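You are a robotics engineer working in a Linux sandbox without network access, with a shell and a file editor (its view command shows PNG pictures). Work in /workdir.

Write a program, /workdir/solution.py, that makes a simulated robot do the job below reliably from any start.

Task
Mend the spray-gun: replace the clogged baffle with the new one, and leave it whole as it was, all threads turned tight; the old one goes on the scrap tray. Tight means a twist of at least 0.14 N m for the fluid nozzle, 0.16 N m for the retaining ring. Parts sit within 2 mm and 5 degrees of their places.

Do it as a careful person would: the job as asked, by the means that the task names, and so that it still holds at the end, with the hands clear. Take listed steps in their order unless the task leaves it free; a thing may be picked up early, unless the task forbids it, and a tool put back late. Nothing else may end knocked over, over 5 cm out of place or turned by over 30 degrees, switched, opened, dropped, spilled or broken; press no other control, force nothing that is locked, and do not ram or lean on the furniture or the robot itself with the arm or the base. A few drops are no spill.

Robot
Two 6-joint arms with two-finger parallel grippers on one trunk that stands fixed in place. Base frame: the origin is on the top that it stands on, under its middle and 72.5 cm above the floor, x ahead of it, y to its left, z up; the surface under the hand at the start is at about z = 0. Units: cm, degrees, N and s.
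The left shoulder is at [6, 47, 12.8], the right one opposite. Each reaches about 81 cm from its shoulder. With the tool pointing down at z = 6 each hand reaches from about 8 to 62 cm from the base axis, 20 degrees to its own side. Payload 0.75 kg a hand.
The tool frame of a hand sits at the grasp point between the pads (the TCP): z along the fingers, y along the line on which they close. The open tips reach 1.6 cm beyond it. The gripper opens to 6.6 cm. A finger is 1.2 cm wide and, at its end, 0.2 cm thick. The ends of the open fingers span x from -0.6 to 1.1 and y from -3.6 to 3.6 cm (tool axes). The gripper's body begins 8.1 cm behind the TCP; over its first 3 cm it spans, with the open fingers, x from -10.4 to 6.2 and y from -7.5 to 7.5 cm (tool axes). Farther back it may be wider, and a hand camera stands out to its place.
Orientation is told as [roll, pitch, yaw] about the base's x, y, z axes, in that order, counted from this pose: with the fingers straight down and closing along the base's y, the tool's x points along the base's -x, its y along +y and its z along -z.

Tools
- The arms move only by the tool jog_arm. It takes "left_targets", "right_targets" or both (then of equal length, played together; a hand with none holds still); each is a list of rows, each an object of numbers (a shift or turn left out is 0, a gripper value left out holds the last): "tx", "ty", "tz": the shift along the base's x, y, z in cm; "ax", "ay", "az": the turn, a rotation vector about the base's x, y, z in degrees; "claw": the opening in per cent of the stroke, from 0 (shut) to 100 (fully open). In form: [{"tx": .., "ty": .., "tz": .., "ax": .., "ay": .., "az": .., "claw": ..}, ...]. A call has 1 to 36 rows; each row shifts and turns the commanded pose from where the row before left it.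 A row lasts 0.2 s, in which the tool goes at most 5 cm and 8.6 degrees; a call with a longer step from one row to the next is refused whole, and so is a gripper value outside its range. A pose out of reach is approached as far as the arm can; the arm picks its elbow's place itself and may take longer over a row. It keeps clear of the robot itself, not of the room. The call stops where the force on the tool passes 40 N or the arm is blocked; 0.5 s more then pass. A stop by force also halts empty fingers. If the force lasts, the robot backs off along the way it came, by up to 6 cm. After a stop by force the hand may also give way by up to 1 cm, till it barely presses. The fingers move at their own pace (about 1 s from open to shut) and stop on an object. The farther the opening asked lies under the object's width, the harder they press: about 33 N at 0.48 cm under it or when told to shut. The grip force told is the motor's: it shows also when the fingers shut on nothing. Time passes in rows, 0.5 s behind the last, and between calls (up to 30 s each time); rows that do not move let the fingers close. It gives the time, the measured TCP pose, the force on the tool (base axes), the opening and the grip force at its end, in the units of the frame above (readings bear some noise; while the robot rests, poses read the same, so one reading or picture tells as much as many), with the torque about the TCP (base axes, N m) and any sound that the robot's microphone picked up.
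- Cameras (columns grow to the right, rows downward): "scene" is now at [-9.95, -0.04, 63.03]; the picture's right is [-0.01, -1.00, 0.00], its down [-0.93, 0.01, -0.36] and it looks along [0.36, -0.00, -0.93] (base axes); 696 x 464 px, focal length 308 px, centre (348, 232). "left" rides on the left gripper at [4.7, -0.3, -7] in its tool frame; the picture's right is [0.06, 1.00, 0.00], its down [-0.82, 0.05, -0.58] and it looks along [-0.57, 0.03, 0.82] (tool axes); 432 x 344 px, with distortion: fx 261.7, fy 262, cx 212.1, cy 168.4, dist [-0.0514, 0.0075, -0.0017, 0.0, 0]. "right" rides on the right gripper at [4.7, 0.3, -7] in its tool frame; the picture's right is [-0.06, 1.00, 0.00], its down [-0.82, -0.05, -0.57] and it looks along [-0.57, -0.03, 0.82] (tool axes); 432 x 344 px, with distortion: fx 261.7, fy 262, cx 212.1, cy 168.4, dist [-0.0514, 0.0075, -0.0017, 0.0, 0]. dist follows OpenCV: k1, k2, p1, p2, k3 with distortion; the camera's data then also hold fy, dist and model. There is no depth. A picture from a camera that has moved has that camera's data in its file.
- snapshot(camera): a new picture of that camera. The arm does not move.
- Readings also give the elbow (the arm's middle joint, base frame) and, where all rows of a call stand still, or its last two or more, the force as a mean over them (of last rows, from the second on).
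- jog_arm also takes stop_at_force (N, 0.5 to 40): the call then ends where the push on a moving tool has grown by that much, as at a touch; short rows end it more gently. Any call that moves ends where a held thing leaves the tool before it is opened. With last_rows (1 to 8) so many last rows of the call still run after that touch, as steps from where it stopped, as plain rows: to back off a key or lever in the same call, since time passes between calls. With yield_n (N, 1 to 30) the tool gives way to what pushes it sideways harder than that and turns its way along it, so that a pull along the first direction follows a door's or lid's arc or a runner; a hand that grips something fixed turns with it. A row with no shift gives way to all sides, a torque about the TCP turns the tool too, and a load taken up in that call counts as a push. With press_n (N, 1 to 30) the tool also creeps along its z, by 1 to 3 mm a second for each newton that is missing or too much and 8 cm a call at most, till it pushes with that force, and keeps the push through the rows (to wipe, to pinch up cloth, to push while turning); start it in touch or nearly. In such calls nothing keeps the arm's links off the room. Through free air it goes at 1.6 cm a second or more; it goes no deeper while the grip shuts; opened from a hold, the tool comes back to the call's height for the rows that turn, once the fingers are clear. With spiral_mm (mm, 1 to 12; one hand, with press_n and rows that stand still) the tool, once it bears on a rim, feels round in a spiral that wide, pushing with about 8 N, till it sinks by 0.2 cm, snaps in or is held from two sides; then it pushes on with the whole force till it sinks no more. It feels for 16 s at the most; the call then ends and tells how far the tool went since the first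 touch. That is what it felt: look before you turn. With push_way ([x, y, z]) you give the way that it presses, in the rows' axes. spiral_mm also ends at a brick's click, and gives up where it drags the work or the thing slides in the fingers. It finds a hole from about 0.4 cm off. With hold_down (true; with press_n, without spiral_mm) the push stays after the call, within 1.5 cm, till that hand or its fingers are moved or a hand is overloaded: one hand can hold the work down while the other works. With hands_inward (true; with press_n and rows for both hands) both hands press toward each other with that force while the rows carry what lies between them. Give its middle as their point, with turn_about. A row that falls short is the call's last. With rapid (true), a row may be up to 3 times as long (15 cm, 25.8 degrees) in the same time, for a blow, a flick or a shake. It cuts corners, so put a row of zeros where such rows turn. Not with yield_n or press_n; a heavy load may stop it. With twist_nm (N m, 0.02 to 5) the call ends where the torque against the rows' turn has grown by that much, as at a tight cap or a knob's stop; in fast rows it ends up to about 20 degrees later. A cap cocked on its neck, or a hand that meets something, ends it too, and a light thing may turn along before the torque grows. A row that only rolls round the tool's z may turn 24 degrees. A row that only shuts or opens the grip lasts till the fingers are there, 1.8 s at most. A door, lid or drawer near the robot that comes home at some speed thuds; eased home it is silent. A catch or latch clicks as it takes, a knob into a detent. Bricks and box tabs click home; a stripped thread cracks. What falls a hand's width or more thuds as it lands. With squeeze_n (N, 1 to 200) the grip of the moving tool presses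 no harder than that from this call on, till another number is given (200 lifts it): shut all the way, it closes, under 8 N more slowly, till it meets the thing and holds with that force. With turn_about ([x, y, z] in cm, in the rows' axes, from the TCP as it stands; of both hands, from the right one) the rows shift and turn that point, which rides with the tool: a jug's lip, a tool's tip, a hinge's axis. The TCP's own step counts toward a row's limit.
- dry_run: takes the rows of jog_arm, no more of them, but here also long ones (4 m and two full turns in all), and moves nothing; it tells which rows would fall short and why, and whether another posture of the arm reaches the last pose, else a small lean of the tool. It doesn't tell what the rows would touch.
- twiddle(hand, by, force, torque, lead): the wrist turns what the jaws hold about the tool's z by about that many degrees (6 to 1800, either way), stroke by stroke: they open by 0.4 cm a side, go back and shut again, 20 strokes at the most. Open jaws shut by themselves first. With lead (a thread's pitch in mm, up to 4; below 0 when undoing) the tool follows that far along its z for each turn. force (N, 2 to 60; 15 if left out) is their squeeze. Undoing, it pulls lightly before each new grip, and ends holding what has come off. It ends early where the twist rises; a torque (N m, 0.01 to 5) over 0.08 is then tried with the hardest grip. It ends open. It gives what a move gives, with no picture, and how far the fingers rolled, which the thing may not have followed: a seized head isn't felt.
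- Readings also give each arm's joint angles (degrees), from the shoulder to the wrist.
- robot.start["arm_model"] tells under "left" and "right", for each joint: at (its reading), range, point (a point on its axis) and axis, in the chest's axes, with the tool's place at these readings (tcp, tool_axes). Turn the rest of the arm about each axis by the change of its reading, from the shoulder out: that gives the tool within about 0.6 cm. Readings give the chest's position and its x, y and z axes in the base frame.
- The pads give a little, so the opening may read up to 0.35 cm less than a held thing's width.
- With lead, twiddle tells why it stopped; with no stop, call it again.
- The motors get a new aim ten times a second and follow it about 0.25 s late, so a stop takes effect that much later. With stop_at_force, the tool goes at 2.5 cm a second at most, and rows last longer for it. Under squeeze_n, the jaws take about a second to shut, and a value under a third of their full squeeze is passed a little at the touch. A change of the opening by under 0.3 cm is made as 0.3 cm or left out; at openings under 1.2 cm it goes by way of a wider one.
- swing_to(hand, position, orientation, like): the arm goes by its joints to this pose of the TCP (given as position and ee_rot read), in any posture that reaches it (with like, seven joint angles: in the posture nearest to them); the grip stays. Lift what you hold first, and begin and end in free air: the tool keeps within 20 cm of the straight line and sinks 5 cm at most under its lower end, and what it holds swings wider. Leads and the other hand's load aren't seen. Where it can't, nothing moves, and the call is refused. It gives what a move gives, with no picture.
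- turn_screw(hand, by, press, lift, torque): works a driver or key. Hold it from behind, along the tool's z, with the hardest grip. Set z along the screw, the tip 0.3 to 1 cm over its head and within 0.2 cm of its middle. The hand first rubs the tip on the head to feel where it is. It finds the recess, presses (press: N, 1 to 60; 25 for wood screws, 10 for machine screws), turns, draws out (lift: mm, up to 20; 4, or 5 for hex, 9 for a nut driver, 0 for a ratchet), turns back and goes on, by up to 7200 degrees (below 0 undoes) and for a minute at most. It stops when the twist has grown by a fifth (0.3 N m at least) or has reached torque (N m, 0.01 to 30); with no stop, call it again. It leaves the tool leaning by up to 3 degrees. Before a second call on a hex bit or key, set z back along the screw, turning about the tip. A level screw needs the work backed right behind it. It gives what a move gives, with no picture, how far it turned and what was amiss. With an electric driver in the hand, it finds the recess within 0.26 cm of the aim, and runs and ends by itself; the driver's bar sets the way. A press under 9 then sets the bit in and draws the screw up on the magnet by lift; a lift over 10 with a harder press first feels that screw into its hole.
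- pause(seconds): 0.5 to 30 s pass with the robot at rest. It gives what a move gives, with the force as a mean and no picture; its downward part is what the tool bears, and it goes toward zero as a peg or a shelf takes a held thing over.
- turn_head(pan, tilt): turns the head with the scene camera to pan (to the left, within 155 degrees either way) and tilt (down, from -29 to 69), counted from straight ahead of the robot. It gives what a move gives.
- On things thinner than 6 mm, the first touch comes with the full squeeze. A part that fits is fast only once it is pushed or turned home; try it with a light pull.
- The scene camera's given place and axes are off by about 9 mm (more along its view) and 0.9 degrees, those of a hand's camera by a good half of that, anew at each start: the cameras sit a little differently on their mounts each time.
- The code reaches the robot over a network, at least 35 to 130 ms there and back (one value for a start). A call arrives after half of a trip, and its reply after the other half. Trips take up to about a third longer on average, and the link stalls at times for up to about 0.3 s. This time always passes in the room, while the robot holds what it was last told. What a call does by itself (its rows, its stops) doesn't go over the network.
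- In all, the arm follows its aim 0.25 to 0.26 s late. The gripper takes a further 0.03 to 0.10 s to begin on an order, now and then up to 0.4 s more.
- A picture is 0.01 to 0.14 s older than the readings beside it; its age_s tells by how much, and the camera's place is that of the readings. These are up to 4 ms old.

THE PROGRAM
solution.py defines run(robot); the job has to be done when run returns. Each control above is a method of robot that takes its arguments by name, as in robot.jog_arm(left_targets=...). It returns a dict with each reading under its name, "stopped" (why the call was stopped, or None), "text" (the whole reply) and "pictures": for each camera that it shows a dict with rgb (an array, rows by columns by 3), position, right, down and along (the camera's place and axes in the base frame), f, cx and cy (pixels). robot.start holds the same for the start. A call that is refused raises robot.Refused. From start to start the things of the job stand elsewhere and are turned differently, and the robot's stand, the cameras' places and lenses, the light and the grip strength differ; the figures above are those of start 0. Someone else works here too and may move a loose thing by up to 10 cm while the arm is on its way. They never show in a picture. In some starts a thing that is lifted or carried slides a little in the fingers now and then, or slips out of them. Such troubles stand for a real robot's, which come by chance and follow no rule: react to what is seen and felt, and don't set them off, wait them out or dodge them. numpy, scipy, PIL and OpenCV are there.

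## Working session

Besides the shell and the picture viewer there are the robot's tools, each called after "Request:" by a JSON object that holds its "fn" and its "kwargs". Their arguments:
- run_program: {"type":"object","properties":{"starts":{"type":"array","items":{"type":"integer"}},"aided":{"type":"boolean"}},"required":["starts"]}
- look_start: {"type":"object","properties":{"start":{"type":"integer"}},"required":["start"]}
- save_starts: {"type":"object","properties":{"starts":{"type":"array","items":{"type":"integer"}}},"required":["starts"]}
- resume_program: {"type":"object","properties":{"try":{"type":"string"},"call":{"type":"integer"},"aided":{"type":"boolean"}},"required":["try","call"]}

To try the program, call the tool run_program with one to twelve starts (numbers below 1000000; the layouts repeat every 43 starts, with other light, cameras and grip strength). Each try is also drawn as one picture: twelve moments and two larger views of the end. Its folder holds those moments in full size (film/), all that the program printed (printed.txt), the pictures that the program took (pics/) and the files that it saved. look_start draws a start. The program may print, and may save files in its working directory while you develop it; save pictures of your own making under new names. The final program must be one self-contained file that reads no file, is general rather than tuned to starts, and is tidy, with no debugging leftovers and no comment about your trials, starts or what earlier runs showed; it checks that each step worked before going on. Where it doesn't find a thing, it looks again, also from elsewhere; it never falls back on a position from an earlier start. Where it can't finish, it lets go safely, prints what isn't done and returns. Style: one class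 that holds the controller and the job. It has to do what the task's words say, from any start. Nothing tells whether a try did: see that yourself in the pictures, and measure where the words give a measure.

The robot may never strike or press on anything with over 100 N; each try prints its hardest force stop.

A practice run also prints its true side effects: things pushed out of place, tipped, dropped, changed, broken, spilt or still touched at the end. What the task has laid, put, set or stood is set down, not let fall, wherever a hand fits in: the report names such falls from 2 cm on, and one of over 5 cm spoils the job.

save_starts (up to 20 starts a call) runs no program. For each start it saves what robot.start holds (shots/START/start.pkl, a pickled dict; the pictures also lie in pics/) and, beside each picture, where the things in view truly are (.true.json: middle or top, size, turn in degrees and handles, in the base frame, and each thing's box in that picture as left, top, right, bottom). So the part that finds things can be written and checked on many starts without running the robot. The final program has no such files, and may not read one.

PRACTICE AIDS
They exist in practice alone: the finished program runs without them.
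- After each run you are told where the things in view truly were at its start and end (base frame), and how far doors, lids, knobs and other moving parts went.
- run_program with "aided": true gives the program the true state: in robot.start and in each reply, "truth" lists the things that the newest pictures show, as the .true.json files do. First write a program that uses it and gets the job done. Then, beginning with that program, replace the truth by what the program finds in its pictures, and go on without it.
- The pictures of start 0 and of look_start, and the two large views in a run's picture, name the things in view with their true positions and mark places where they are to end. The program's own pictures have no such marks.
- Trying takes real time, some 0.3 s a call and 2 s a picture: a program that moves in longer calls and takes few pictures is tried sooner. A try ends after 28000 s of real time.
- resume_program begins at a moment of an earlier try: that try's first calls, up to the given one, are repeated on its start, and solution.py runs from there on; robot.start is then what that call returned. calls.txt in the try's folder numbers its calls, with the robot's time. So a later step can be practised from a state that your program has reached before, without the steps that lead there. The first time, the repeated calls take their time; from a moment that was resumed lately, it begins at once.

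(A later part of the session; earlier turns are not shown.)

View /workdir/start0/pics/000_scene.png

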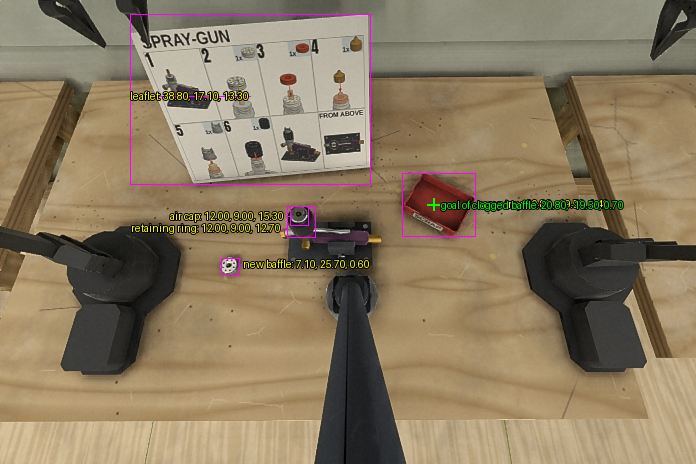

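```bash
cd /workdir; ls; ls runs | tail -15; cat runs/015_start6/log.txt | cut -c1-230 | sed -n 1,400p | head -330
```

```text
an1.py
an2.py
an3.py
an4.py
an5.py
an6.py
ba.py
base.py
core.py
core_old.py
core_v2.py
core_v3.py
core_v4.py
dev.py
dtools.py
e1.py
e2.py
e3.py
e4.py
fg.py
fitf.py
fitg.py
fitg2.py
fn.py
fp.py
full.py
job.py
job_v1.py
job_v2.py
log.txt
m0.py
mk.py
pics
runs
shots
solution.py
start0
t1.py
t10.py
t11.py
t12.py
t2.py
t3.py
t4.py
t5.py
t6.py
t7.py
t8.py
t9.py
tmp
tools.py
vis.py
x1.py
014_start6
014_start7
014_start8
015_start0
015_start1
015_start12
015_start13
015_start19
015_start2
015_start3
015_start4
015_start5
015_start6
015_start7
015_start8
layout 6 fast [27.  4.  0.]
   0    0.0  > begin
   4    7.2    find_gun True [0.83, 0.5]
   4    7.2    > survey
   5    7.2      find_tray True [0.86, 0.42]
   5    7.2      locate 1 scene new baffle [0.82, 0.81] [-0.56 15.5   0.02] true [-0.2 15.7] 0.00 yaw 67.0 tilt 0
   6    7.2    calibrate_mount  -> True p [-0.71 39.84 32.59] zax [-0.1 -0.1] yaw 0.1 F [3.0, -1.5, 2.4] Tz -0.01 gap 6.59 0.0
   7    7.2    calibrate_mount  -> True p [ -0.9  -48.33  32.96] zax [-0.2  0.4] yaw -0.2 F [3.8, 0.9, 3.3] Tz -0.04 gap 6.59 0.0
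   7    7.2    > calibrate [((0, 9, 27), -90, 0), ((0, 4, 22.5), -90, 0), ((-4, 0, 23), 0, 0), ((0, -3, 21.5), 80, 0), ((0, 2, 20.5), -90, 0)]
   8   13.0      travel [ 0.  9. 27.] -> None p [ 0.06  9.31 25.99] zax [-1.2  1.7] yaw -90.0 F [-2.5, 5.6, -2.5] Tz 0.04 gap 6.59 0.1
   9   13.0      sight 4 True [0.7] change [-1.26 -0.17  0.28  1.89 -2.   -0.26] at [-1.2   9.14 26.27]
  10   15.4      travel [ 0.   4.  22.5] -> None p [-0.24  3.83 22.19] zax [-0.13 -0.04] yaw -90.2 F [-2.6, 6.0, -2.6] Tz -0.01 gap 6.59 0.0
  11   15.4      sight 5 True [0.7] change [-0.07  0.06 -0.1  -0.14 -0.11 -0.1 ] at [-0.31  3.89 22.08]
  12   19.8      travel [-4.  0. 23.] -> None p [-4.01  0.02 22.84] zax [0.24 0.27] yaw -0.1 F [-3.3, 9.1, -4.9] Tz -0.03 gap 6.59 0.0
  13   19.8      sight 6 True [0.61] change [ 0.08  0.03  0.03 -0.33  0.26 -0.04] at [-3.93  0.05 22.87]
  14   23.9      travel [ 0.  -3.  21.5] -> None p [ 0.03 -2.96 21.42] zax [0.27 0.62] yaw 79.9 F [-4.9, 11.4, -5.9] Tz -0.02 gap 6.59 0.0
  15   23.9      sight 7 True [0.64] change [-0.02  0.18 -0.15 -0.34 -0.29  0.08] at [ 0.01 -2.79 21.27]
  16   30.8      travel [ 0.   2.  20.5] -> None p [ 0.15  1.91 20.34] zax [-0.01 -0.1 ] yaw -89.8 F [5.0, -9.0, 3.6] Tz 0.03 gap 6.59 0.1
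  17   30.8      sight 8 True [0.69] change [-0.04 -0.14  0.03  0.52  0.05 -0.05] at [ 0.11  1.77 20.37]
  17   30.8  > take_off retaining ring
  18   32.8    travel [-0.04 -0.22 20.  ] 6.25 -> None p [-0.27  0.   20.11] zax [-0.46 -0.18] yaw -100.0 F [-4.5, 8.1, -4.8] Tz 0.02 gap 6.3 0.1
  19   32.8    sight 9 True [0.67] change [-0.02 -0.04 -0.04  0.05  0.03 -0.04] at [-0.29 -0.04 20.07]
  21   35.0    sight 10 True [0.59] change [-0.02  0.06  0.05 -0.04 -0.07  0.02] at [ 0.03 -0.36 15.92]
  22   37.3    sink_to [-0.04 -0.22 13.45] -> None p [-0.08 -0.24 13.55] zax [ 0.24 -0.41] yaw -100.0 F [1.6, -1.5, 3.7] Tz -0.03 gap 6.3 0.1
  24   38.8    trim True 2 [-0.03 -0.05 -0.01 -0.19 -0.17 -0.12]
  26   41.3    close_on retaining ring [ 0.   0.  10.8] -> None p [-0.05 -0.25 13.43] zax [ 0.09 -0.07] yaw -100.1 F [-2.5, 2.3, 0.9] Tz 0.05 gap 4.58 32.7
  27   47.0    turn -100 80 -> None p [ 0.    0.02 13.52] zax [-0.1   0.08] yaw 79.7 F [1.1, -5.5, 6.2] Tz -0.05 gap 4.58 32.0
  29   48.7    let_go  -> None p [ 0.01  0.05 13.56] zax [0.11 0.14] yaw 79.8 F [-3.0, 6.2, -2.7] Tz 0.01 gap 6.18 0.0
  33   56.2    trim True 3 [ 0.08 -0.06  0.08 -0.08 -0.18 -0.19]
  35   58.7    close_on retaining ring [ 0.   0.  10.9] -> None p [-0.06 -0.35 13.46] zax [-0.05 -0.25] yaw -100.2 F [0.2, -0.3, 1.4] Tz -0.04 gap 4.54 32.6
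  36   64.3    turn -100 80 -> None p [-0.01  0.12 13.58] zax [0.03 0.26] yaw 79.5 F [1.2, 1.0, 3.7] Tz -0.08 gap 4.54 32.4
  38   66.2    let_go  -> None p [-0.05  0.09 13.6 ] zax [-0.09  0.17] yaw 79.7 F [-1.0, 2.2, -1.4] Tz -0.01 gap 6.14 0.0
  40   72.2    trim True 1 [-0.08 -0.01 -0.11  0.14 -0.02 -0.2 ]
  42   74.5    close_on retaining ring [ 0.  0. 11.] -> None p [-0.05 -0.14 13.42] zax [0.15 0.32] yaw -100.1 F [-1.2, 4.2, 0.2] Tz 0.08 gap 4.54 32.7
  43   80.1    turn -100 80 -> None p [-0.03 -0.09 13.52] zax [-0.02 -0.04] yaw 79.6 F [2.0, -5.2, 2.6] Tz -0.04 gap 4.54 33.0
  45   81.8    let_go  -> None p [-0.06 -0.11 13.53] zax [-0.02 -0.05] yaw 79.8 F [-1.6, 3.8, -1.9] Tz -0.01 gap 6.14 0.0
  46   87.0    trim True 0 [ 0.02 -0.01 -0.03 -0.07  0.    0.31]
  48   89.5    close_on retaining ring [ 0.   0.  11.1] -> None p [-0.05 -0.25 13.59] zax [-0.   -0.06] yaw -99.9 F [-1.4, 4.3, 0.0] Tz 0.04 gap 4.54 32.8
  49   95.1    turn -100 80 -> None p [-0.02  0.03 13.66] zax [0.11 0.15] yaw 79.5 F [2.6, -4.8, 7.1] Tz -0.07 gap 4.54 33.1
  51   97.0    let_go  -> None p [-0.06 -0.   13.67] zax [0.11 0.15] yaw 79.4 F [-2.7, 2.5, -2.1] Tz 0.04 gap 6.14 0.0
  53  103.0    trim True 1 [-0.05 -0.03  0.09  0.12  0.39 -0.27]
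  55  105.6    close_on retaining ring [ 0.   0.  11.2] -> None p [-0.05 -0.25 13.83] zax [-0.43 -0.07] yaw -100.4 F [-1.6, 1.6, -1.2] Tz 0.03 gap 4.54 33.0
  56  111.2    turn -100 80 -> None p [ 0.    0.03 13.91] zax [-0.08  0.18] yaw 79.6 F [4.2, -4.4, 7.4] Tz -0.08 gap 4.54 32.6
  58  112.7    comes_free  -> False p [ 0.    0.03 13.92] zax [-0.05  0.37] yaw 79.8 F [-3.9, 7.3, -3.7] Tz 0.06 gap 4.54 32.8
  60  114.6    let_go  -> None p [ 0.04  0.01 13.96] zax [-0.03  0.47] yaw 79.8 F [-0.2, 2.6, -0.8] Tz 0.0 gap 6.14 0.0
  62  120.6    trim True 1 [-0.03  0.04 -0.11  0.15 -0.02 -0.27]
  64  123.0    close_on retaining ring [ 0.   0.  11.3] -> None p [-0.06 -0.16 13.72] zax [0.03 0.26] yaw -100.5 F [-1.0, 3.3, -1.1] Tz 0.0 gap 4.54 32.9
  65  128.6    turn -100 80 -> None p [-0.01 -0.09 13.83] zax [ 0.08 -0.05] yaw 79.5 F [4.4, -6.5, 4.4] Tz -0.04 gap 4.54 33.2
  69  131.7    comes_free  -> True p [-0.09 -0.08 14.51] zax [0.16 0.34] yaw 79.6 F [-0.8, 1.8, -3.6] Tz 0.03 gap 4.54 32.7
  72  135.9    hold 11 retaining ring [0.67, 0.67] in hand [0.09 0.01 2.22] ax [ 1.18 -0.03] gap 4.54 est [-0.08 -0.19 19.29] yaw -176.2 true [ 0.  -0.1] 19.00 yaw -85.0 tilt 1
  72  135.9  > park
  72  135.9    > survey
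  73  135.9      find_tray True [0.88, 0.42]
  73  135.9      locate 12 scene new baffle [0.84] [-0.54 15.52  0.  ] true [-0.2 15.7] 0.00 yaw 67.0 tilt 0
  73  135.9    free_spot  -> (array([-14.,   7.,   0.]), -90) p [-0.06 -0.14 21.51] zax [0.25 0.94] yaw 79.6 F [-4.6, 10.8, -4.3] Tz -0.02 gap 4.54 33.2
  74  144.8    travel [-14.01   6.86   8.21] -> None p [-14.41   6.66   8.49] zax [0.2  0.27] yaw -90.4 F [0.1, -1.1, 2.2] Tz -0.04 gap 4.54 33.0
  74  144.8    > set_down [-14.   7.   0.] -90
  75  144.8      hold 13 retaining ring [0.87, 0.87] in hand [0.09 0.01 2.21] ax [ 1.12 -0.13] gap 4.54 est [-14.39   6.77   6.28] yaw 15.1 true [-14.3   7.1] 6.00 yaw 105.0 tilt 0
  77  147.7      hold 14 retaining ring [0.87, 0.87] in hand [0.1  0.01 2.21] ax [ 0.98 -0.11] gap 4.54 est [-13.77   6.85   2.54] yaw 16.4 true [-13.6   7.2] 2.30 yaw 105.0 tilt 1
  78  150.0      sink_to [-14.     6.86   3.11] -> None p [-13.93   6.83   3.32] zax [-0.03  1.24] yaw -90.1 F [0.1, -2.1, 2.2] Tz 0.0 gap 4.54 32.9
  84  154.6      lower [-14.     6.86   0.71] -> True p [-13.98   6.74   2.43] zax [0.13 0.62] yaw -90.1 F [1.5, 1.2, 14.7] Tz -0.11 gap 4.54 33.0
  86  156.5      let_go  -> None p [-13.97   6.69   2.42] zax [0.23 0.43] yaw -90.2 F [1.4, -5.7, -0.5] Tz 0.03 gap 6.14 0.0
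  88  158.2      locate 15 left retaining ring [0.7] [-13.96   6.85   0.09] true [-13.8   7.2] 0.00 yaw 105.0 tilt 0
  88  158.2  > take_off air cap
  89  162.0    travel [ 0.   -0.22 20.  ] 4.56 -> None p [ 0.15 -0.12 19.7 ] zax [-0.1   0.19] yaw -89.9 F [-4.7, 8.7, -4.8] Tz 0.02 gap 4.54 0.0
  90  162.0    sight 16 True [0.72] change [ 0.02 -0.04 -0.06 -0.   -0.02  0.03] at [ 0.17 -0.16 19.64]
  92  163.3    sight 17 True [0.72] change [-0.01  0.01  0.   -0.02  0.03  0.02] at [ 0.15 -0.35 18.46]
  93  165.4    sink_to [ 0.   -0.22 16.4 ] -> None p [-0.07 -0.17 16.29] zax [-0.11 -0.04] yaw -90.1 F [5.8, -9.9, 3.2] Tz 0.01 gap 4.54 0.0
  93  165.4    trim True 0 [-0.07  0.05  0.04 -0.04  0.11 -0.12]
  95  167.8    close_on air cap [ 0.   0.  13.8] -> None p [-0.12 -0.22 16.29] zax [-0.11 -0.14] yaw -90.1 F [2.1, -1.7, 0.3] Tz 0.03 gap 2.88 33.0
  98  171.4    hold 18 air cap [0.52, 0.52] in hand [ 0.13 -0.    2.54] ax [-0.05 -0.02] gap 2.88 est [-0.23  0.09 18.87] yaw 1.0 true [-0.2  0.1] 18.90 yaw -89.0 tilt 1
  98  171.4  > park
  98  171.4    > survey
  99  171.4      find_tray True [0.87, 0.42]
  99  171.4      locate 19 scene new baffle [0.81] [-0.54 15.52  0.  ] true [-0.2 15.7] 0.00 yaw 67.0 tilt 0
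  99  171.4      locate 19 scene retaining ring [0.89] [-13.9    7.01   0.06] true [-13.8   7.2] 0.00 yaw 105.0 tilt 0
  99  171.4    free_spot  -> (array([-12.,  15.,   0.]), -90) p [-0.22 -0.06 21.4 ] zax [-0.23  0.45] yaw -89.8 F [-5.0, 10.3, -5.7] Tz -0.04 gap 2.88 32.9
 100  176.5    travel [-12.    14.87   8.54] -> None p [-11.92  14.66   9.07] zax [ 0.04 -0.76] yaw -90.3 F [1.4, -1.1, 2.7] Tz -0.05 gap 2.88 33.1
 100  176.5    > set_down [-12.  15.   0.] -90
 101  176.5      hold 20 air cap [0.61, 0.63] in hand [0.06 0.01 2.5 ] ax [1.39 0.04] gap 2.88 est [-11.91  14.68   6.56] yaw 1.3 true [-11.7  15.1] 6.40 yaw -89.0 tilt 1
 103  179.4      hold 21 air cap [0.6, 0.61] in hand [0.04 0.02 2.52] ax [ 1.55 -0.16] gap 2.88 est [-12.06  14.84   2.51] yaw 1.5 true [-11.9  15.2] 2.50 yaw -89.0 tilt 1
 104  181.5      sink_to [-12.01  14.89   3.42] -> None p [-12.03  14.86   3.54] zax [-0.25  1.4 ] yaw -89.7 F [-0.2, -0.9, 3.9] Tz 0.0 gap 2.88 32.6
 110  186.2      lower [-12.01  14.89   1.02] -> True p [-12.03  14.84   2.5 ] zax [-0.01  1.3 ] yaw -90.3 F [0.2, -2.6, 9.5] Tz -0.02 gap 2.88 32.7
 112  188.0      let_go  -> None p [-12.02  14.84   2.5 ] zax [0.09 1.3 ] yaw -90.2 F [1.2, -2.6, 0.1] Tz 0.01 gap 4.48 0.0
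 114  189.7      locate 22 left air cap [0.62] [-12.01  15.05  -0.  ] true [-11.8  15.4] 0.00 yaw -89.0 tilt 0
 114  189.7  > take_off fluid nozzle
 115  193.7    travel [-0.04 -0.22 20.  ] 3.66 -> None p [ 0.06 -0.17 19.26] zax [-0.39  0.71] yaw -99.9 F [-4.9, 9.0, -3.9] Tz 0.0 gap 3.68 0.1
 116  193.7    sight 23 True [0.62] change [ 0.01 -0.02 -0.04  0.06 -0.01  0.01] at [ 0.07 -0.2  19.22]
 118  195.0    sight 24 True [0.57] change [-0.   -0.03 -0.05  0.04  0.05 -0.02] at [ 0.09 -0.37 17.77]
 119  197.2    sink_to [-0.04 -0.22 15.95] -> None p [-0.01 -0.36 16.1 ] zax [0.28 0.07] yaw -99.7 F [5.4, -8.9, 2.1] Tz -0.04 gap 3.68 0.0
 120  198.0    trim True 1 [ 0.01 -0.08  0.09  0.18 -0.29  0.06]
 122  200.0    close_on fluid nozzle [ 0.   0.  13.8] -> None p [-0.05 -0.33 15.87] zax [0.38 0.16] yaw -100.1 F [2.8, -6.6, 2.3] Tz -0.03 gap 2.05 33.0
 123  205.6    turn -100 80 -> None p [ 0.01 -0.   15.95] zax [ 0.32 -0.11] yaw 79.6 F [5.6, -10.9, 4.8] Tz 0.0 gap 2.05 32.8
 125  207.3    let_go  -> None p [-0.01  0.02 15.91] zax [ 0.42 -0.14] yaw 79.7 F [3.6, -6.5, 2.7] Tz 0.01 gap 3.55 0.1
 126  212.6    trim True 0 [-0.02  0.07 -0.07 -0.09 -0.04  0.33]
 128  214.5    close_on fluid nozzle [ 0.    0.   13.86] -> None p [ 0.03 -0.03 15.8 ] zax [0.14 0.01] yaw -100.1 F [0.0, 1.2, 1.4] Tz 0.01 gap 1.98 33.0
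 129  220.1    turn -100 80 -> None p [-0.06 -0.31 15.89] zax [ 0.21 -0.59] yaw 78.9 F [5.5, -12.8, 0.7] Tz -0.05 gap 1.95 32.8
 131  221.9    let_go  -> None p [-0.1  -0.33 15.89] zax [ 0.44 -0.43] yaw 78.9 F [2.0, -3.6, 1.4] Tz 0.01 gap 3.55 0.2
 137  231.0    trim True 5 [-0.   -0.05  0.02  0.13  0.03  0.06]
 139  232.7    close_on fluid nozzle [ 0.    0.   13.93] -> None p [-0.03 -0.3  16.04] zax [0.07 0.11] yaw -99.9 F [-2.9, 5.3, -1.9] Tz 0.02 gap 1.95 32.6
 140  238.3    turn -100 80 -> None p [-0.   -0.03 16.09] zax [0.14 0.63] yaw 79.6 F [3.1, -3.3, 3.9] Tz -0.07 gap 1.95 32.7
 142  240.1    let_go  -> None p [ 0.03 -0.05 16.25] zax [0.24 0.61] yaw 79.6 F [-2.5, 5.6, -4.1] Tz 0.01 gap 3.55 0.2
 144  246.1    trim True 1 [ 0.06 -0.06 -0.04 -0.05  0.07 -0.25]
 146  247.8    close_on fluid nozzle [ 0.  0. 14.] -> None p [-0.02 -0.31 15.95] zax [-0.19 -0.12] yaw -100.5 F [-3.6, 5.9, -1.1] Tz 0.01 gap 1.95 33.6
 147  253.4    turn -100 80 -> None p [ 0.01 -0.03 16.04] zax [0.37 0.19] yaw 79.5 F [3.9, -7.6, 4.5] Tz -0.06 gap 1.95 33.4
 149  255.1    let_go  -> None p [-0.12 -0.1  16.05] zax [0.47 0.16] yaw 79.6 F [-2.7, 5.4, -2.8] Tz 0.02 gap 3.55 0.1
 151  261.1    trim True 1 [-0.03  0.05  0.02  0.18 -0.28 -0.03]
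 153  263.1    close_on fluid nozzle [ 0.    0.   14.06] -> None p [-0.03 -0.18 16.11] zax [ 0.25 -0.02] yaw -99.9 F [0.3, -0.8, -0.4] Tz -0.01 gap 1.95 33.0
 154  268.6    turn -100 80 -> None p [-0.01 -0.13 16.17] zax [0.25 0.1 ] yaw 79.6 F [3.0, -6.6, 2.0] Tz -0.03 gap 1.95 33.5
 156  270.2    comes_free  -> False p [-0.01 -0.14 16.18] zax [0.21 0.4 ] yaw 79.8 F [0.0, 2.2, -1.8] Tz -0.05 gap 1.95 33.0
 158  271.9    let_go  -> None p [-0.04 -0.18 16.47] zax [0.55 0.54] yaw 79.8 F [-2.8, 4.9, -1.7] Tz -0.03 gap 3.55 0.1
 159  277.1    trim True 0 [ 0.08 -0.08 -0.06 -0.01 -0.16  0.26]
 161  278.9    close_on fluid nozzle [ 0.    0.   14.12] -> None p [-0.04 -0.36 15.98] zax [ 0.   -0.28] yaw -100.0 F [2.9, -5.8, 1.8] Tz 0.0 gap 1.95 33.1
 162  284.5    turn -100 80 -> None p [ 0.04  0.03 16.06] zax [ 0.24 -0.  ] yaw 79.8 F [3.1, -4.8, 3.0] Tz -0.04 gap 1.95 32.7
 165  286.9    comes_free  -> True p [ 0.01  0.13 16.59] zax [0.29 0.3 ] yaw 79.7 F [-0.4, 1.5, -4.5] Tz 0.0 gap 1.95 32.7
 168  289.6    hold 25 fluid nozzle [0.42, 0.42] in hand [0.17 0.   1.86] ax [-0.01  0.22] gap 1.95 est [-0.05  0.3  19.67] yaw 179.3 true [0.  0.4] 19.70 yaw -78.0 tilt 1
 168  289.6  > park
 168  289.6    > survey
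 169  289.6      find_tray True [0.87, 0.42]
 169  289.6      locate 26 scene new baffle [0.85] [-0.54 15.52  0.  ] true [-0.2 15.7] 0.00 yaw 67.0 tilt 0
 169  289.6      locate 26 scene retaining ring [0.89] [-13.9    7.02   0.06] true [-13.8   7.2] 0.00 yaw 105.0 tilt 0
 169  289.6      locate 26 scene air cap [0.81] [-12.09  14.95  -0.  ] true [-11.8  15.4] 0.00 yaw -89.0 tilt 0
 169  289.6    free_spot  -> (array([ 8., 23.,  0.]), -90) p [-0.03  0.42 21.53] zax [0.34 1.3 ] yaw 79.7 F [-4.1, 9.3, -5.2] Tz -0.03 gap 1.95 33.0
 170  298.4    travel [ 7.99 22.83  7.86] -> None p [ 7.99 22.89  8.11] zax [ 0.63 -0.63] yaw -90.1 F [1.5, -0.1, 2.5] Tz 0.04 gap 1.95 32.9
 170  298.4    > set_down [ 8. 23.  0.] -90
 171  298.4      hold 27 fluid nozzle [0.5, 0.5] in hand [0.15 0.01 1.87] ax [0.19 0.22] gap 1.95 est [ 8.01 23.03  6.24] yaw 9.8 true [ 8.3 23.2] 6.20 yaw 112.0 tilt 2
 173  300.9      hold 28 fluid nozzle [0.59, 0.59] in hand [0.16 0.01 1.85] ax [0.27 0.22] gap 1.95 est [ 8.08 22.89  2.51] yaw 10.3 true [ 8.4 23. ] 2.60 yaw 112.0 tilt 1
 174  302.8      sink_to [ 7.99 22.83  2.75] -> None p [ 7.99 22.61  2.79] zax [0.12 0.45] yaw -90.1 F [2.3, -0.8, 2.3] Tz 0.02 gap 1.95 32.9
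 181  308.2      lower [ 7.99 22.83  0.35] -> True p [ 8.04 22.78  1.73] zax [0.28 0.11] yaw -89.9 F [-2.3, 0.6, 18.5] Tz 0.01 gap 1.95 32.9
 183  310.0      let_go  -> None p [ 8.03 22.75  1.75] zax [0.39 0.11] yaw -89.8 F [-0.3, 1.5, -0.6] Tz 0.02 gap 3.55 0.0
< truncated lines 199-270 >
...ap 4.48 0.1
 252  400.5    travel [-0.71 15.34 10.  ] 5.2 -> None p [-0.68 15.71 10.17] zax [ 0.29 -0.14] yaw -134.6 F [-2.4, 4.6, -0.6] Tz 0.0 gap 5.18 0.1
 253  400.5    locate 49 left new baffle [0.85] [-0.49 15.51 -0.08] true [-0.2 15.7] 0.00 yaw 67.0 tilt 0
 255  402.9    locate 50 left new baffle [0.73] [-0.47 15.45 -0.13] true [-0.2 15.7] 0.00 yaw 67.0 tilt 0
 256  404.8    sink_to [-0.63 15.3   2.42] -> None p [-0.62 15.3   2.5 ] zax [-0.07 -0.  ] yaw -135.2 F [1.6, -1.6, 3.3] Tz -0.06 gap 5.18 0.0
 257  404.8    locate 51 left new baffle [0.7] [-0.45 15.47 -0.11] true [-0.2 15.7] 0.00 yaw 67.0 tilt 0
 258  406.2    trim True 1 [-0.04  0.03 -0.04  0.2   0.3  -0.19]
 260  407.7    lower [-0.6  15.31  1.89] -> False p [-0.67 15.33  1.89] zax [-0.09 -0.03] yaw -135.0 F [1.1, -1.3, 3.3] Tz -0.03 gap 5.18 0.0
 262  409.9    close_on new baffle [-0.45 15.47 -0.11] -> None p [-0.75 15.26  1.89] zax [-0.16  0.03] yaw -134.8 F [-1.8, 1.3, 0.7] Tz -0.03 gap 3.26 32.6
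 264  411.6    hold 52 new baffle [0.55, 0.56] in hand [0.32 0.   1.96] ax [0.6 0.2] gap 3.26 est [-0.65 15.6   4.96] yaw 22.4 true [-0.5 15.8] 5.00 yaw 67.0 tilt 0
 265  414.2  > put_on
 266  418.2    travel [ 0.13 -0.31 21.5 ] -> None p [ 0.44 -0.32 21.01] zax [-0.36  1.06] yaw -66.3 F [-5.0, 10.5, -4.7] Tz 0.01 gap 3.26 32.8
 267  418.2    hold 53 new baffle [0.56, 0.56] in hand [0.33 0.   1.97] ax [0.23 0.31] gap 3.26 est [ 0.29  0.02 19.04] yaw 90.6 true [0.3 0.1] 19.10 yaw 135.0 tilt 1
 267  418.2    sight 53 True [0.69] change [ 0.05 -0.    0.   -0.02  0.07 -0.02] at [ 0.49 -0.32 21.01]
 269  420.6    hold 54 new baffle [0.59, 0.59] in hand [ 0.33 -0.01  1.96] ax [0.33 0.46] gap 3.26 est [-0.02 -0.1  16.09] yaw 90.7 true [0. 0.] 16.10 yaw 135.0 tilt 0
 269  420.6    sight 54 True [0.69] change [ 0.05  0.01  0.02 -0.06  0.1  -0.03] at [ 0.16 -0.41 18.07]
 270  423.2    sink_to [ 0.13 -0.32 17.06] -> None p [ 0.15 -0.4  17.25] zax [0.48 0.05] yaw -65.9 F [3.6, -5.9, 0.4] Tz -0.02 gap 3.26 32.9
 271  423.2    hold 55 new baffle [0.6, 0.6] in hand [ 0.33 -0.01  1.97] ax [0.4  0.54] gap 3.26 est [ 0.03 -0.11 15.28] yaw 90.9 true [0. 0.] 15.30 yaw 135.0 tilt 1
 271  423.2    sight 55 True [0.68] change [-0.    0.    0.    0.03  0.05  0.05] at [ 0.15 -0.4  17.25]
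 283  434.1    trim False 12 [-0.06  0.01 -0.04  0.05 -0.83 -0.2 ]
 284  434.9    dip 0.4 -> None p [ 0.07 -0.31 16.59] zax [1.17 0.85] yaw -66.1 F [-0.3, 0.0, 0.9] Tz 0.04 gap 3.26 33.1
 300  447.3    lower [ 0.1  -0.3  13.17] -> True p [ 0.12 -0.38 13.77] zax [0.6  0.38] yaw -66.0 F [2.6, -2.4, 12.9] Tz 0.0 gap 3.26 33.4
 300  447.3  placed new baffle true [0. 0.] 11.80 yaw 135.0 tilt 1
 302  449.1  let_go  -> None p [ 0.06 -0.42 13.73] zax [0.64 0.28] yaw -66.0 F [2.1, -3.0, 0.4] Tz -0.04 gap 4.86 0.1
 303  451.5  > survey
 304  451.5    find_tray True [0.87, 0.42]
 304  451.5    locate 56 scene retaining ring [0.89] [-13.9    7.02   0.06] true [-13.8   7.2] 0.00 yaw 105.0 tilt 0
 304  451.5    locate 56 scene air cap [0.79] [-12.11  14.94  -0.01] true [-11.8  15.4] 0.00 yaw -89.0 tilt 0
 304  451.5    locate 56 scene fluid nozzle [0.47, 0.42] [ 8.27 22.99 -0.13] true [ 8.4 23.1] 0.00 yaw 112.0 tilt 0
 304  451.5    locate 56 scene seal ring [0.89] [-11.81  -0.75  -0.19] true [-11.9  -0.6] 0.00 yaw -90.0 tilt 0
 304  451.5    locate 56 scene clogged baffle [0.85] [-12.24 -19.15   0.31] true [-12.5 -18.9] 0.40 yaw -110.0 tilt 0
 304  451.5  > pick_up seal ring
 304  451.5    best_grasp seal ring [-11.91  -1.03  -0.19] -> (-210, 0) p [-0.02 -0.32 21.32] zax [0.5  0.34] yaw -66.0 F [-4.5, 9.1, -5.9] Tz 0.02 gap 4.86 0.1
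 305  458.7    travel [-12.1   -0.92   9.71] 4.9 -> None p [-12.1   -1.08  10.12] zax [ 0.04 -0.11] yaw 150.2 F [-0.2, -2.4, 2.5] Tz 0.01 gap 4.86 0.1
 306  458.7    locate 57 left seal ring [0.69] [-11.93  -0.95  -0.18] true [-11.9  -0.6] 0.00 yaw -90.0 tilt 0
 308  460.7    locate 58 left seal ring [0.66] [-11.88  -1.02  -0.08] true [-11.9  -0.6] 0.00 yaw -90.0 tilt 0
 309  462.0    sink_to [-12.07  -0.91   2.37] -> None p [-12.03  -0.92   2.29] zax [ 0.22 -0.04] yaw 150.1 F [0.2, -1.0, 2.5] Tz -0.04 gap 4.86 0.1
 310  462.0    locate 59 left seal ring [0.7] [-11.84  -1.02  -0.04] true [-11.9  -0.6] 0.00 yaw -90.0 tilt 0
 310  462.0    trim True 0 [ 0.   -0.01  0.03 -0.05 -0.22  0.11]
 313  464.6    lower [-12.03  -0.91   1.86] -> False p [-12.12  -1.     1.79] zax [-0.16 -0.07] yaw 150.1 F [1.2, -5.4, -1.5] Tz 0.03 gap 4.86 0.0
 315  466.6    close_on seal ring [-11.84  -1.02  -0.04] -> None p [-12.17  -1.05   1.8 ] zax [-0.12 -0.21] yaw 150.1 F [0.6, -0.5, 0.9] Tz 0.03 gap 2.98 33.0
 317  468.3    hold 60 seal ring [0.78, 0.84] in hand [0.27 0.02 1.89] ax [0.28 0.07] gap 2.98 est [-11.98  -1.     4.8 ] yaw 8.5 true [-12.   -0.6] 4.80 yaw -90.0 tilt 0
 318  470.3  > put_on
 319  476.0    travel [-0.02 -0.28 21.5 ] -> None p [-0.1  -0.26 21.25] zax [0.14 0.44] yaw -90.2 F [-2.8, 7.7, -3.2] Tz -0.04 gap 2.98 33.0
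 320  476.0    hold 61 seal ring [0.69, 0.69] in hand [ 0.31 -0.01  1.84] ax [ 0.34 -0.06] gap 2.98 est [-0.11  0.07 19.41] yaw 128.2 true [-0.2  0.2] 19.50 yaw 30.0 tilt 0
 320  476.0    sight 61 True [0.62] change [-0.02 -0.    0.01 -0.05 -0.02 -0.  ] at [-0.13 -0.26 21.25]
 322  478.2    hold 62 seal ring [0.68, 0.75] in hand [0.29 0.   1.86] ax [ 0.18 -0.12] gap 2.98 est [ 0.07 -0.2  16.53] yaw 128.5 true [ 0.  -0.1] 16.60 yaw 30.0 tilt 1
 322  478.2    sight 62 True [0.65] change [-0.03  0.01  0.02  0.03 -0.11  0.05] at [ 0.04 -0.47 18.42]
 323  480.4    sink_to [ 0.   -0.29 16.96] -> None p [ 0.03 -0.46 16.91] zax [ 0.   -0.18] yaw -89.9 F [5.6, -9.1, 2.7] Tz 0.01 gap 2.98 33.1
 324  480.4    hold 63 seal ring [0.75, 0.77] in hand [0.3  0.01 1.82] ax [ 0.41 -0.16] gap 2.98 est [ 0.04 -0.17 15.09] yaw 129.3 true [ 0.  -0.1] 15.10 yaw 30.0 tilt 1
 324  480.4    sight 63 True [0.65] change [ 0.01 -0.    0.    0.04 -0.04  0.03] at [ 0.04 -0.47 16.91]
 330  485.9    trim True 6 [-0.01 -0.    0.02 -0.33  0.32 -0.23]
 331  486.8    dip 0.4 -> None p [ 0.03 -0.37 16.45] zax [-0.58  0.18] yaw -90.2 F [0.3, 0.2, 1.1] Tz 0.04 gap 2.98 33.4
 340  493.7    lower [ 0.02 -0.38 14.22] -> True p [ 0.01 -0.46 14.81] zax [-0.08  0.26] yaw -90.1 F [1.4, -2.7, 9.1] Tz 0.01 gap 2.98 32.9
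 340  493.7  placed seal ring true [0. 0.] 13.00 yaw 30.0 tilt 0
 342  495.5  let_go  -> None p [-0.   -0.47 14.83] zax [-0.18  0.15] yaw -90.0 F [-2.0, 1.5, -2.1] Tz -0.01 gap 4.48 0.1
 343  497.6  > survey
 344  497.6    find_tray True [0.86, 0.42]
 344  497.6    locate 64 scene retaining ring [0.89] [-13.9    7.01   0.06] true [-13.8   7.2] 0.00 yaw 105.0 tilt 0
 344  497.6    locate 64 scene air cap [0.78] [-12.12  14.96  -0.  ] true [-11.8  15.4] 0.00 yaw -89.0 tilt 0
 344  497.6    locate 64 scene fluid nozzle [0.54] [ 8.26 22.99 -0.13] true [ 8.4 23.1] 0.00 yaw 112.0 tilt 0
 344  497.6    locate 64 scene clogged baffle [0.85] [-12.24 -19.15   0.31] true [-12.5 -18.9] 0.40 yaw -110.0 tilt 0
 344  497.6  > pick_up fluid nozzle
 344  497.6    best_grasp fluid nozzle [ 8.05 22.99 -0.17] -> (-90, 0) p [-0.04 -0.36 21.26] zax [-0.5   0.47] yaw -90.1 F [-4.6, 8.7, -4.7] Tz 0.0 gap 4.48 0.1
 345  502.3    travel [ 8.05 22.77  9.83] 3.96 -> None p [ 8.04 22.71 10.38] zax [ 0.07 -0.48] yaw -90.2 F [1.3, -0.7, 3.1] Tz 0.0 gap 3.97 0.0
 346  502.3    locate 65 left fluid nozzle [0.76] [ 8.03 23.04 -0.23] true [ 8.4 23.1] 0.00 yaw 112.0 tilt 0
 348  504.1    locate 66 left fluid nozzle [0.71] [ 8.09 23.   -0.16] true [ 8.4 23.1] 0.00 yaw 112.0 tilt 0
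 349  506.0    sink_to [ 8.09 22.78  2.39] -> None p [ 8.16 22.78  2.43] zax [0.19 0.14] yaw -90.0 F [0.9, -0.7, 2.9] Tz -0.04 gap 3.97 0.1
 350  506.0    locate 67 left fluid nozzle [0.63] [ 8.13 22.97 -0.08] true [ 8.4 23.1] 0.00 yaw 112.0 tilt 0
 350  506.0    trim True 0 [ 0.03  0.03  0.11  0.14 -0.19 -0.04]
 353  508.8    lower [ 8.13 22.75  1.92] -> False p [ 8.07 22.87  1.72] zax [-0.23  0.3 ] yaw -90.1 F [-0.7, 1.6, 6.1] Tz 0.0 gap 3.97 0.0
 355  510.8    close_on fluid nozzle [ 8.13 22.97 -0.08] -> None p [ 8.04 22.89  1.72] zax [-0.13  0.3 ] yaw -90.0 F [-1.0, 0.9, 0.2] Tz 0.04 gap 1.95 33.0
 357  512.6    hold 68 fluid nozzle [0.53, 0.54] in hand [0.12 0.02 1.85] ax [ 0.33 -0.22] gap 1.95 est [ 7.86 23.15  4.76] yaw 12.6 true [ 8.1 23.3] 4.90 yaw 112.0 tilt 0
 358  514.6  > put_on
 359  518.5    travel [-0.01 -0.13 21.5 ] -> None p [ 0.09 -0.13 21.06] zax [-0.4   0.66] yaw -89.7 F [-4.2, 10.9, -4.4] Tz 0.01 gap 1.95 33.4
 360  518.5    hold 69 fluid nozzle [0.56, 0.57] in hand [0.17 0.02 1.77] ax [ 0.3  -0.14] gap 1.95 est [ 0.09  0.06 19.29] yaw 13.6 true [0.  0.2] 19.30 yaw 112.0 tilt 1
 360  518.5    sight 69 True [0.66] change [-0.01 -0.    0.02  0.03 -0.04 -0.03] at [ 0.07 -0.13 21.08]
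 362  520.8    hold 70 fluid nozzle [0.55, 0.55] in hand [0.17 0.02 1.74] ax [ 0.4  -0.11] gap 1.95 est [ 0.13 -0.02 16.2 ] yaw 13.3 true [0.1 0.1] 16.20 yaw 112.0 tilt 0
 362  520.8    sight 70 True [0.68] change [-0.01  0.   -0.   -0.01  0.05 -0.01] at [ 0.11 -0.21 17.94]
 363  522.7    sink_to [-0.02 -0.19 16.84] -> None p [ 0.01 -0.11 16.91] zax [-0.19  0.19] yaw -90.1 F [5.1, -8.8, 2.5] Tz -0.01 gap 1.95 32.7
 364  522.7    hold 71 fluid nozzle [0.56, 0.57] in hand [0.18 0.02 1.73] ax [ 0.38 -0.04] gap 1.95 est [ 0.02  0.07 15.19] yaw 13.3 true [0.  0.2] 15.10 yaw 112.0 tilt 0
 364  522.7    sight 71 True [0.67] change [ 0.01 -0.01  0.    0.04 -0.04  0.  ] at [ 0.02 -0.12 16.92]
 368  527.2    trim True 4 [-0.01  0.03 -0.05 -0.45  0.1  -0.  ]
 369  528.0    dip 0.4 -> None p [-0.05 -0.14 16.46] zax [-0.24  0.03] yaw -90.0 F [-2.2, 4.7, 0.5] Tz -0.01 gap 1.95 32.8
 373  531.0    lower [-0.06 -0.16 15.32] -> True p [-0.03 -0.31 16.3 ] zax [ 0.27 -0.17] yaw -90.0 F [2.0, -4.4, 5.0] Tz 0.0 gap 1.95 32.8
 375  532.2    hold 72 fluid nozzle [0.64, 0.65] in hand [0.17 0.02 1.71] ax [0.22 0.04] gap 1.95 est [-0.01 -0.1  14.57] yaw 11.5 true [0. 0.] 14.50 yaw 112.0 tilt 0
 375  532.2    sight 72 True [0.69] change [-0.01  0.01 -0.    0.03 -0.02 -0.03] at [-0.02 -0.29 16.27]
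 387  542.5    trim False 12 [-0.02  0.06 -0.03  0.35  0.77 -0.19]
 388  543.2    dip 0.4 -> None p [-0.05 -0.18 16.39] zax [-0.73  0.27] yaw -90.2 F [2.8, -6.4, 6.2] Tz -0.01 gap 1.95 33.5
 391  545.5    lower [-0.07 -0.18 15.3 ] -> True p [-0.11 -0.12 16.43] zax [ 0.39 -0.44] yaw -90.0 F [-1.5, 0.4, 4.2] Tz 0.03 gap 1.95 33.0
 393  546.3    hold 73 fluid nozzle [0.57, 0.56] in hand [0.17 0.02 1.72] ax [0.23 0.07] gap 1.95 est [-0.14  0.3  14.91] yaw 11.8 true [-0.2  0.4] 14.90 yaw 112.0 tilt 0
 393  546.3    sight 73 True [0.69] change [ 0.01 -0.01 -0.01 -0.    0.    0.  ] at [-0.15  0.11 16.62]
 405  556.7    trim False 12 [ 0.07 -0.01 -0.06 -0.27  0.39 -0.02]
 406  557.4    dip 0.4 -> None p [ 0.   -0.22 16.31] zax [-0.63  0.26] yaw -90.0 F [-3.0, 7.2, -2.4] Tz 0.02 gap 1.95 32.8
 409  559.8    lower [-0.02 -0.22 15.31] -> True p [ 0.   -0.31 16.  ] zax [ 0.28 -0.14] yaw -90.1 F [3.6, -6.2, 13.1] Tz -0.07 gap 1.95 32.7
 409  559.8  > screw fluid nozzle fast
 411  561.5  let_go  -> None p [ 0.03 -0.29 16.08] zax [ 0.28 -0.04] yaw -90.1 F [0.2, 2.3, -1.9] Tz -0.05 gap 3.55 0.0
 413  567.2  trim True 1 [-0.04 -0.07  0.11 -0.32 -0.21  0.02]
 415  569.0  close_on fluid nozzle [ 0.    0.   14.26] -> None p [ 0.04  0.17 16.38] zax [ 0.33 -0.25] yaw 80.3 F [0.0, -0.4, -0.5] Tz -0.05 gap 2.02 33.3
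 416  569.0  hold 74 fluid nozzle [0.5, 0.52] in hand [0.34 0.   2.13] ax [-0.1  -0.13] gap 2.02 est [-0.01 -0.18 14.25] yaw -0.5 true [0. 0.] 14.30 yaw 112.0 tilt 0
 417  577.5  turn 80 -100 0.5 7.5 -> None p [-0.05 -0.52 16.28] zax [-0.06 -0.31] yaw -99.4 F [2.2, -4.0, -0.8] Tz 0.05 gap 2.02 33.1
 417  577.5  turned 179.35137014091083 z 14.148624530620054
 418  577.5        fluid nozzle true [0. 0.] 14.20 yaw -71.0 tilt 0 | cap true [-11.8  15.4] 0.00 yaw -89.0 tilt 0
 420  579.3  let_go  -> None p [-0.08 -0.48 16.3 ] zax [-0.15 -0.19] yaw -99.4 F [-2.5, 3.9, -3.0] Tz 0.01 gap 3.62 0.1
 422  585.2  trim True 1 [ 0.04 -0.01  0.    0.13  0.12  0.43]
 424  587.4  close_on fluid nozzle [ 0.    0.   14.15] -> None p [ 0.1   0.21 16.15] zax [-0.02  0.11] yaw 80.4 F [1.4, -4.3, 0.5] Tz 0.0 gap 2.02 32.8
 425  587.4  hold 75 fluid nozzle [0.5, 0.51] in hand [ 0.39 -0.    2.01] ax [-0.44  0.26] gap 2.02 est [ 0.04 -0.16 14.14] yaw -0.4 true [0. 0.] 14.20 yaw -71.0 tilt 0
 426  595.0  turn 80 -100 0.5 7.5 -> None p [-0.03 -0.53 16.05] zax [ 0.01 -0.42] yaw -99.6 F [3.7, -9.3, 5.6] Tz 0.03 gap 1.95 32.8
 426  595.0  turned 358.92591336141606 z 14.030111911751982
 427  595.0        fluid nozzle true [0. 0.] 14.10 yaw 103.0 tilt 0 | cap true [-11.8  15.4] 0.00 yaw -89.0 tilt 0
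 429  596.8  let_go  -> None p [-0.05 -0.53 16.06] zax [-0.01 -0.51] yaw -99.8 F [-1.4, 1.4, -1.4] Tz 0.0 gap 3.55 0.1
 430  602.0  trim True 0 [-0.01  0.03  0.02  0.17  0.23 -0.18]
 432  604.0  close_on fluid nozzle [ 0.    0.   14.03] -> None p [ 0.09  0.28 16.15] zax [-0.11  0.24] yaw 80.0 F [-0.5, 3.0, -0.1] Tz 0.0 gap 1.95 32.6
 433  604.0  hold 76 fluid nozzle [0.55, 0.56] in hand [ 0.44 -0.    2.06] ax [-0.65  0.43] gap 1.95 est [ 0.02 -0.15 14.1 ] yaw -0.0 true [0. 0.] 14.10 yaw 103.0 tilt 0
 434  605.6  ! jog_arm {'stopped': 'stopped in row 3 (left hand): the torque grew by the amount asked; the commanded pose is now the measured one'}
 434  605.6  turn 80 -100 0.5 7.5 -> stopped in row 3 (left hand): the torque grew by the amount asked; the commanded pose is now the measured one p [ 0.1   0.27 16.14] zax [-0.1  0.1] yaw 78.1 F [-2.1, 2.9, -1.0] Tz -0.03 gap 1.9
 434  605.6  turned 360.804485326807 z 14.086678284765025
 435  605.6        fluid nozzle true [0. 0.] 14.10 yaw 101.0 tilt 0 | cap true [-11.8  15.4] 0.00 yaw -89.0 tilt 0
 436  606.5  step 0 p [ 0.1   0.26 16.15] zax [-0.03 -0.01] yaw 77.9 F [2.5, -6.0, -1.2] Tz 0.06 gap 1.95 33.2
 437  607.2  step 1 p [ 0.11  0.26 16.16] zax [0.04 0.01] yaw 76.8 F [6.0, -9.1, 0.9] Tz 0.01 gap 1.95 34.0
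 438  608.0  step 2 p [ 0.11  0.26 16.15] zax [0.02 0.04] yaw 76.1 F [3.2, -5.8, -5.3] Tz 0.05 gap 1.95 33.0
 439  608.9  step 3 p [ 0.12  0.26 16.15] zax [ 0.05 -0.03] yaw 74.8 F [3.5, -5.5, -5.8] Tz 0.05 gap 1.95 32.6
 440  608.9        fluid nozzle true [0. 0.] 14.10 yaw 97.0 tilt 0 | cap true [-11.8  15.4] 0.00 yaw -89.0 tilt 0
 441  609.7  step 4 p [ 0.13  0.27 16.15] zax [ 0.03 -0.01] yaw 74.1 F [3.3, -4.2, -5.4] Tz 0.03 gap 1.95 32.9
 442  610.5  step 5 p [ 0.14  0.27 16.15] zax [-0.03 -0.06] yaw 73.0 F [3.3, -4.3, -6.2] Tz 0.04 gap 1.95 32.6
 443  611.3  step 6 p [ 0.14  0.27 16.15] zax [ 0.03 -0.05] yaw 72.0 F [4.0, -6.4, -4.0] Tz 0.05 gap 1.95 32.5
 444  612.0  step 7 p [ 0.15  0.28 16.14] zax [-0.03 -0.11] yaw 71.0 F [3.8, -6.3, -7.8] Tz 0.05 gap 1.95 33.1
 445  612.0        fluid nozzle true [0. 0.] 14.10 yaw 94.0 tilt 0 | cap true [-11.8  15.4] 0.00 yaw -89.0 tilt 0
 446  612.9  step 8 p [ 0.16  0.28 16.14] zax [ 0.03 -0.1 ] yaw 70.0 F [4.0, -5.6, -7.1] Tz 0.05 gap 1.95 33.5
```

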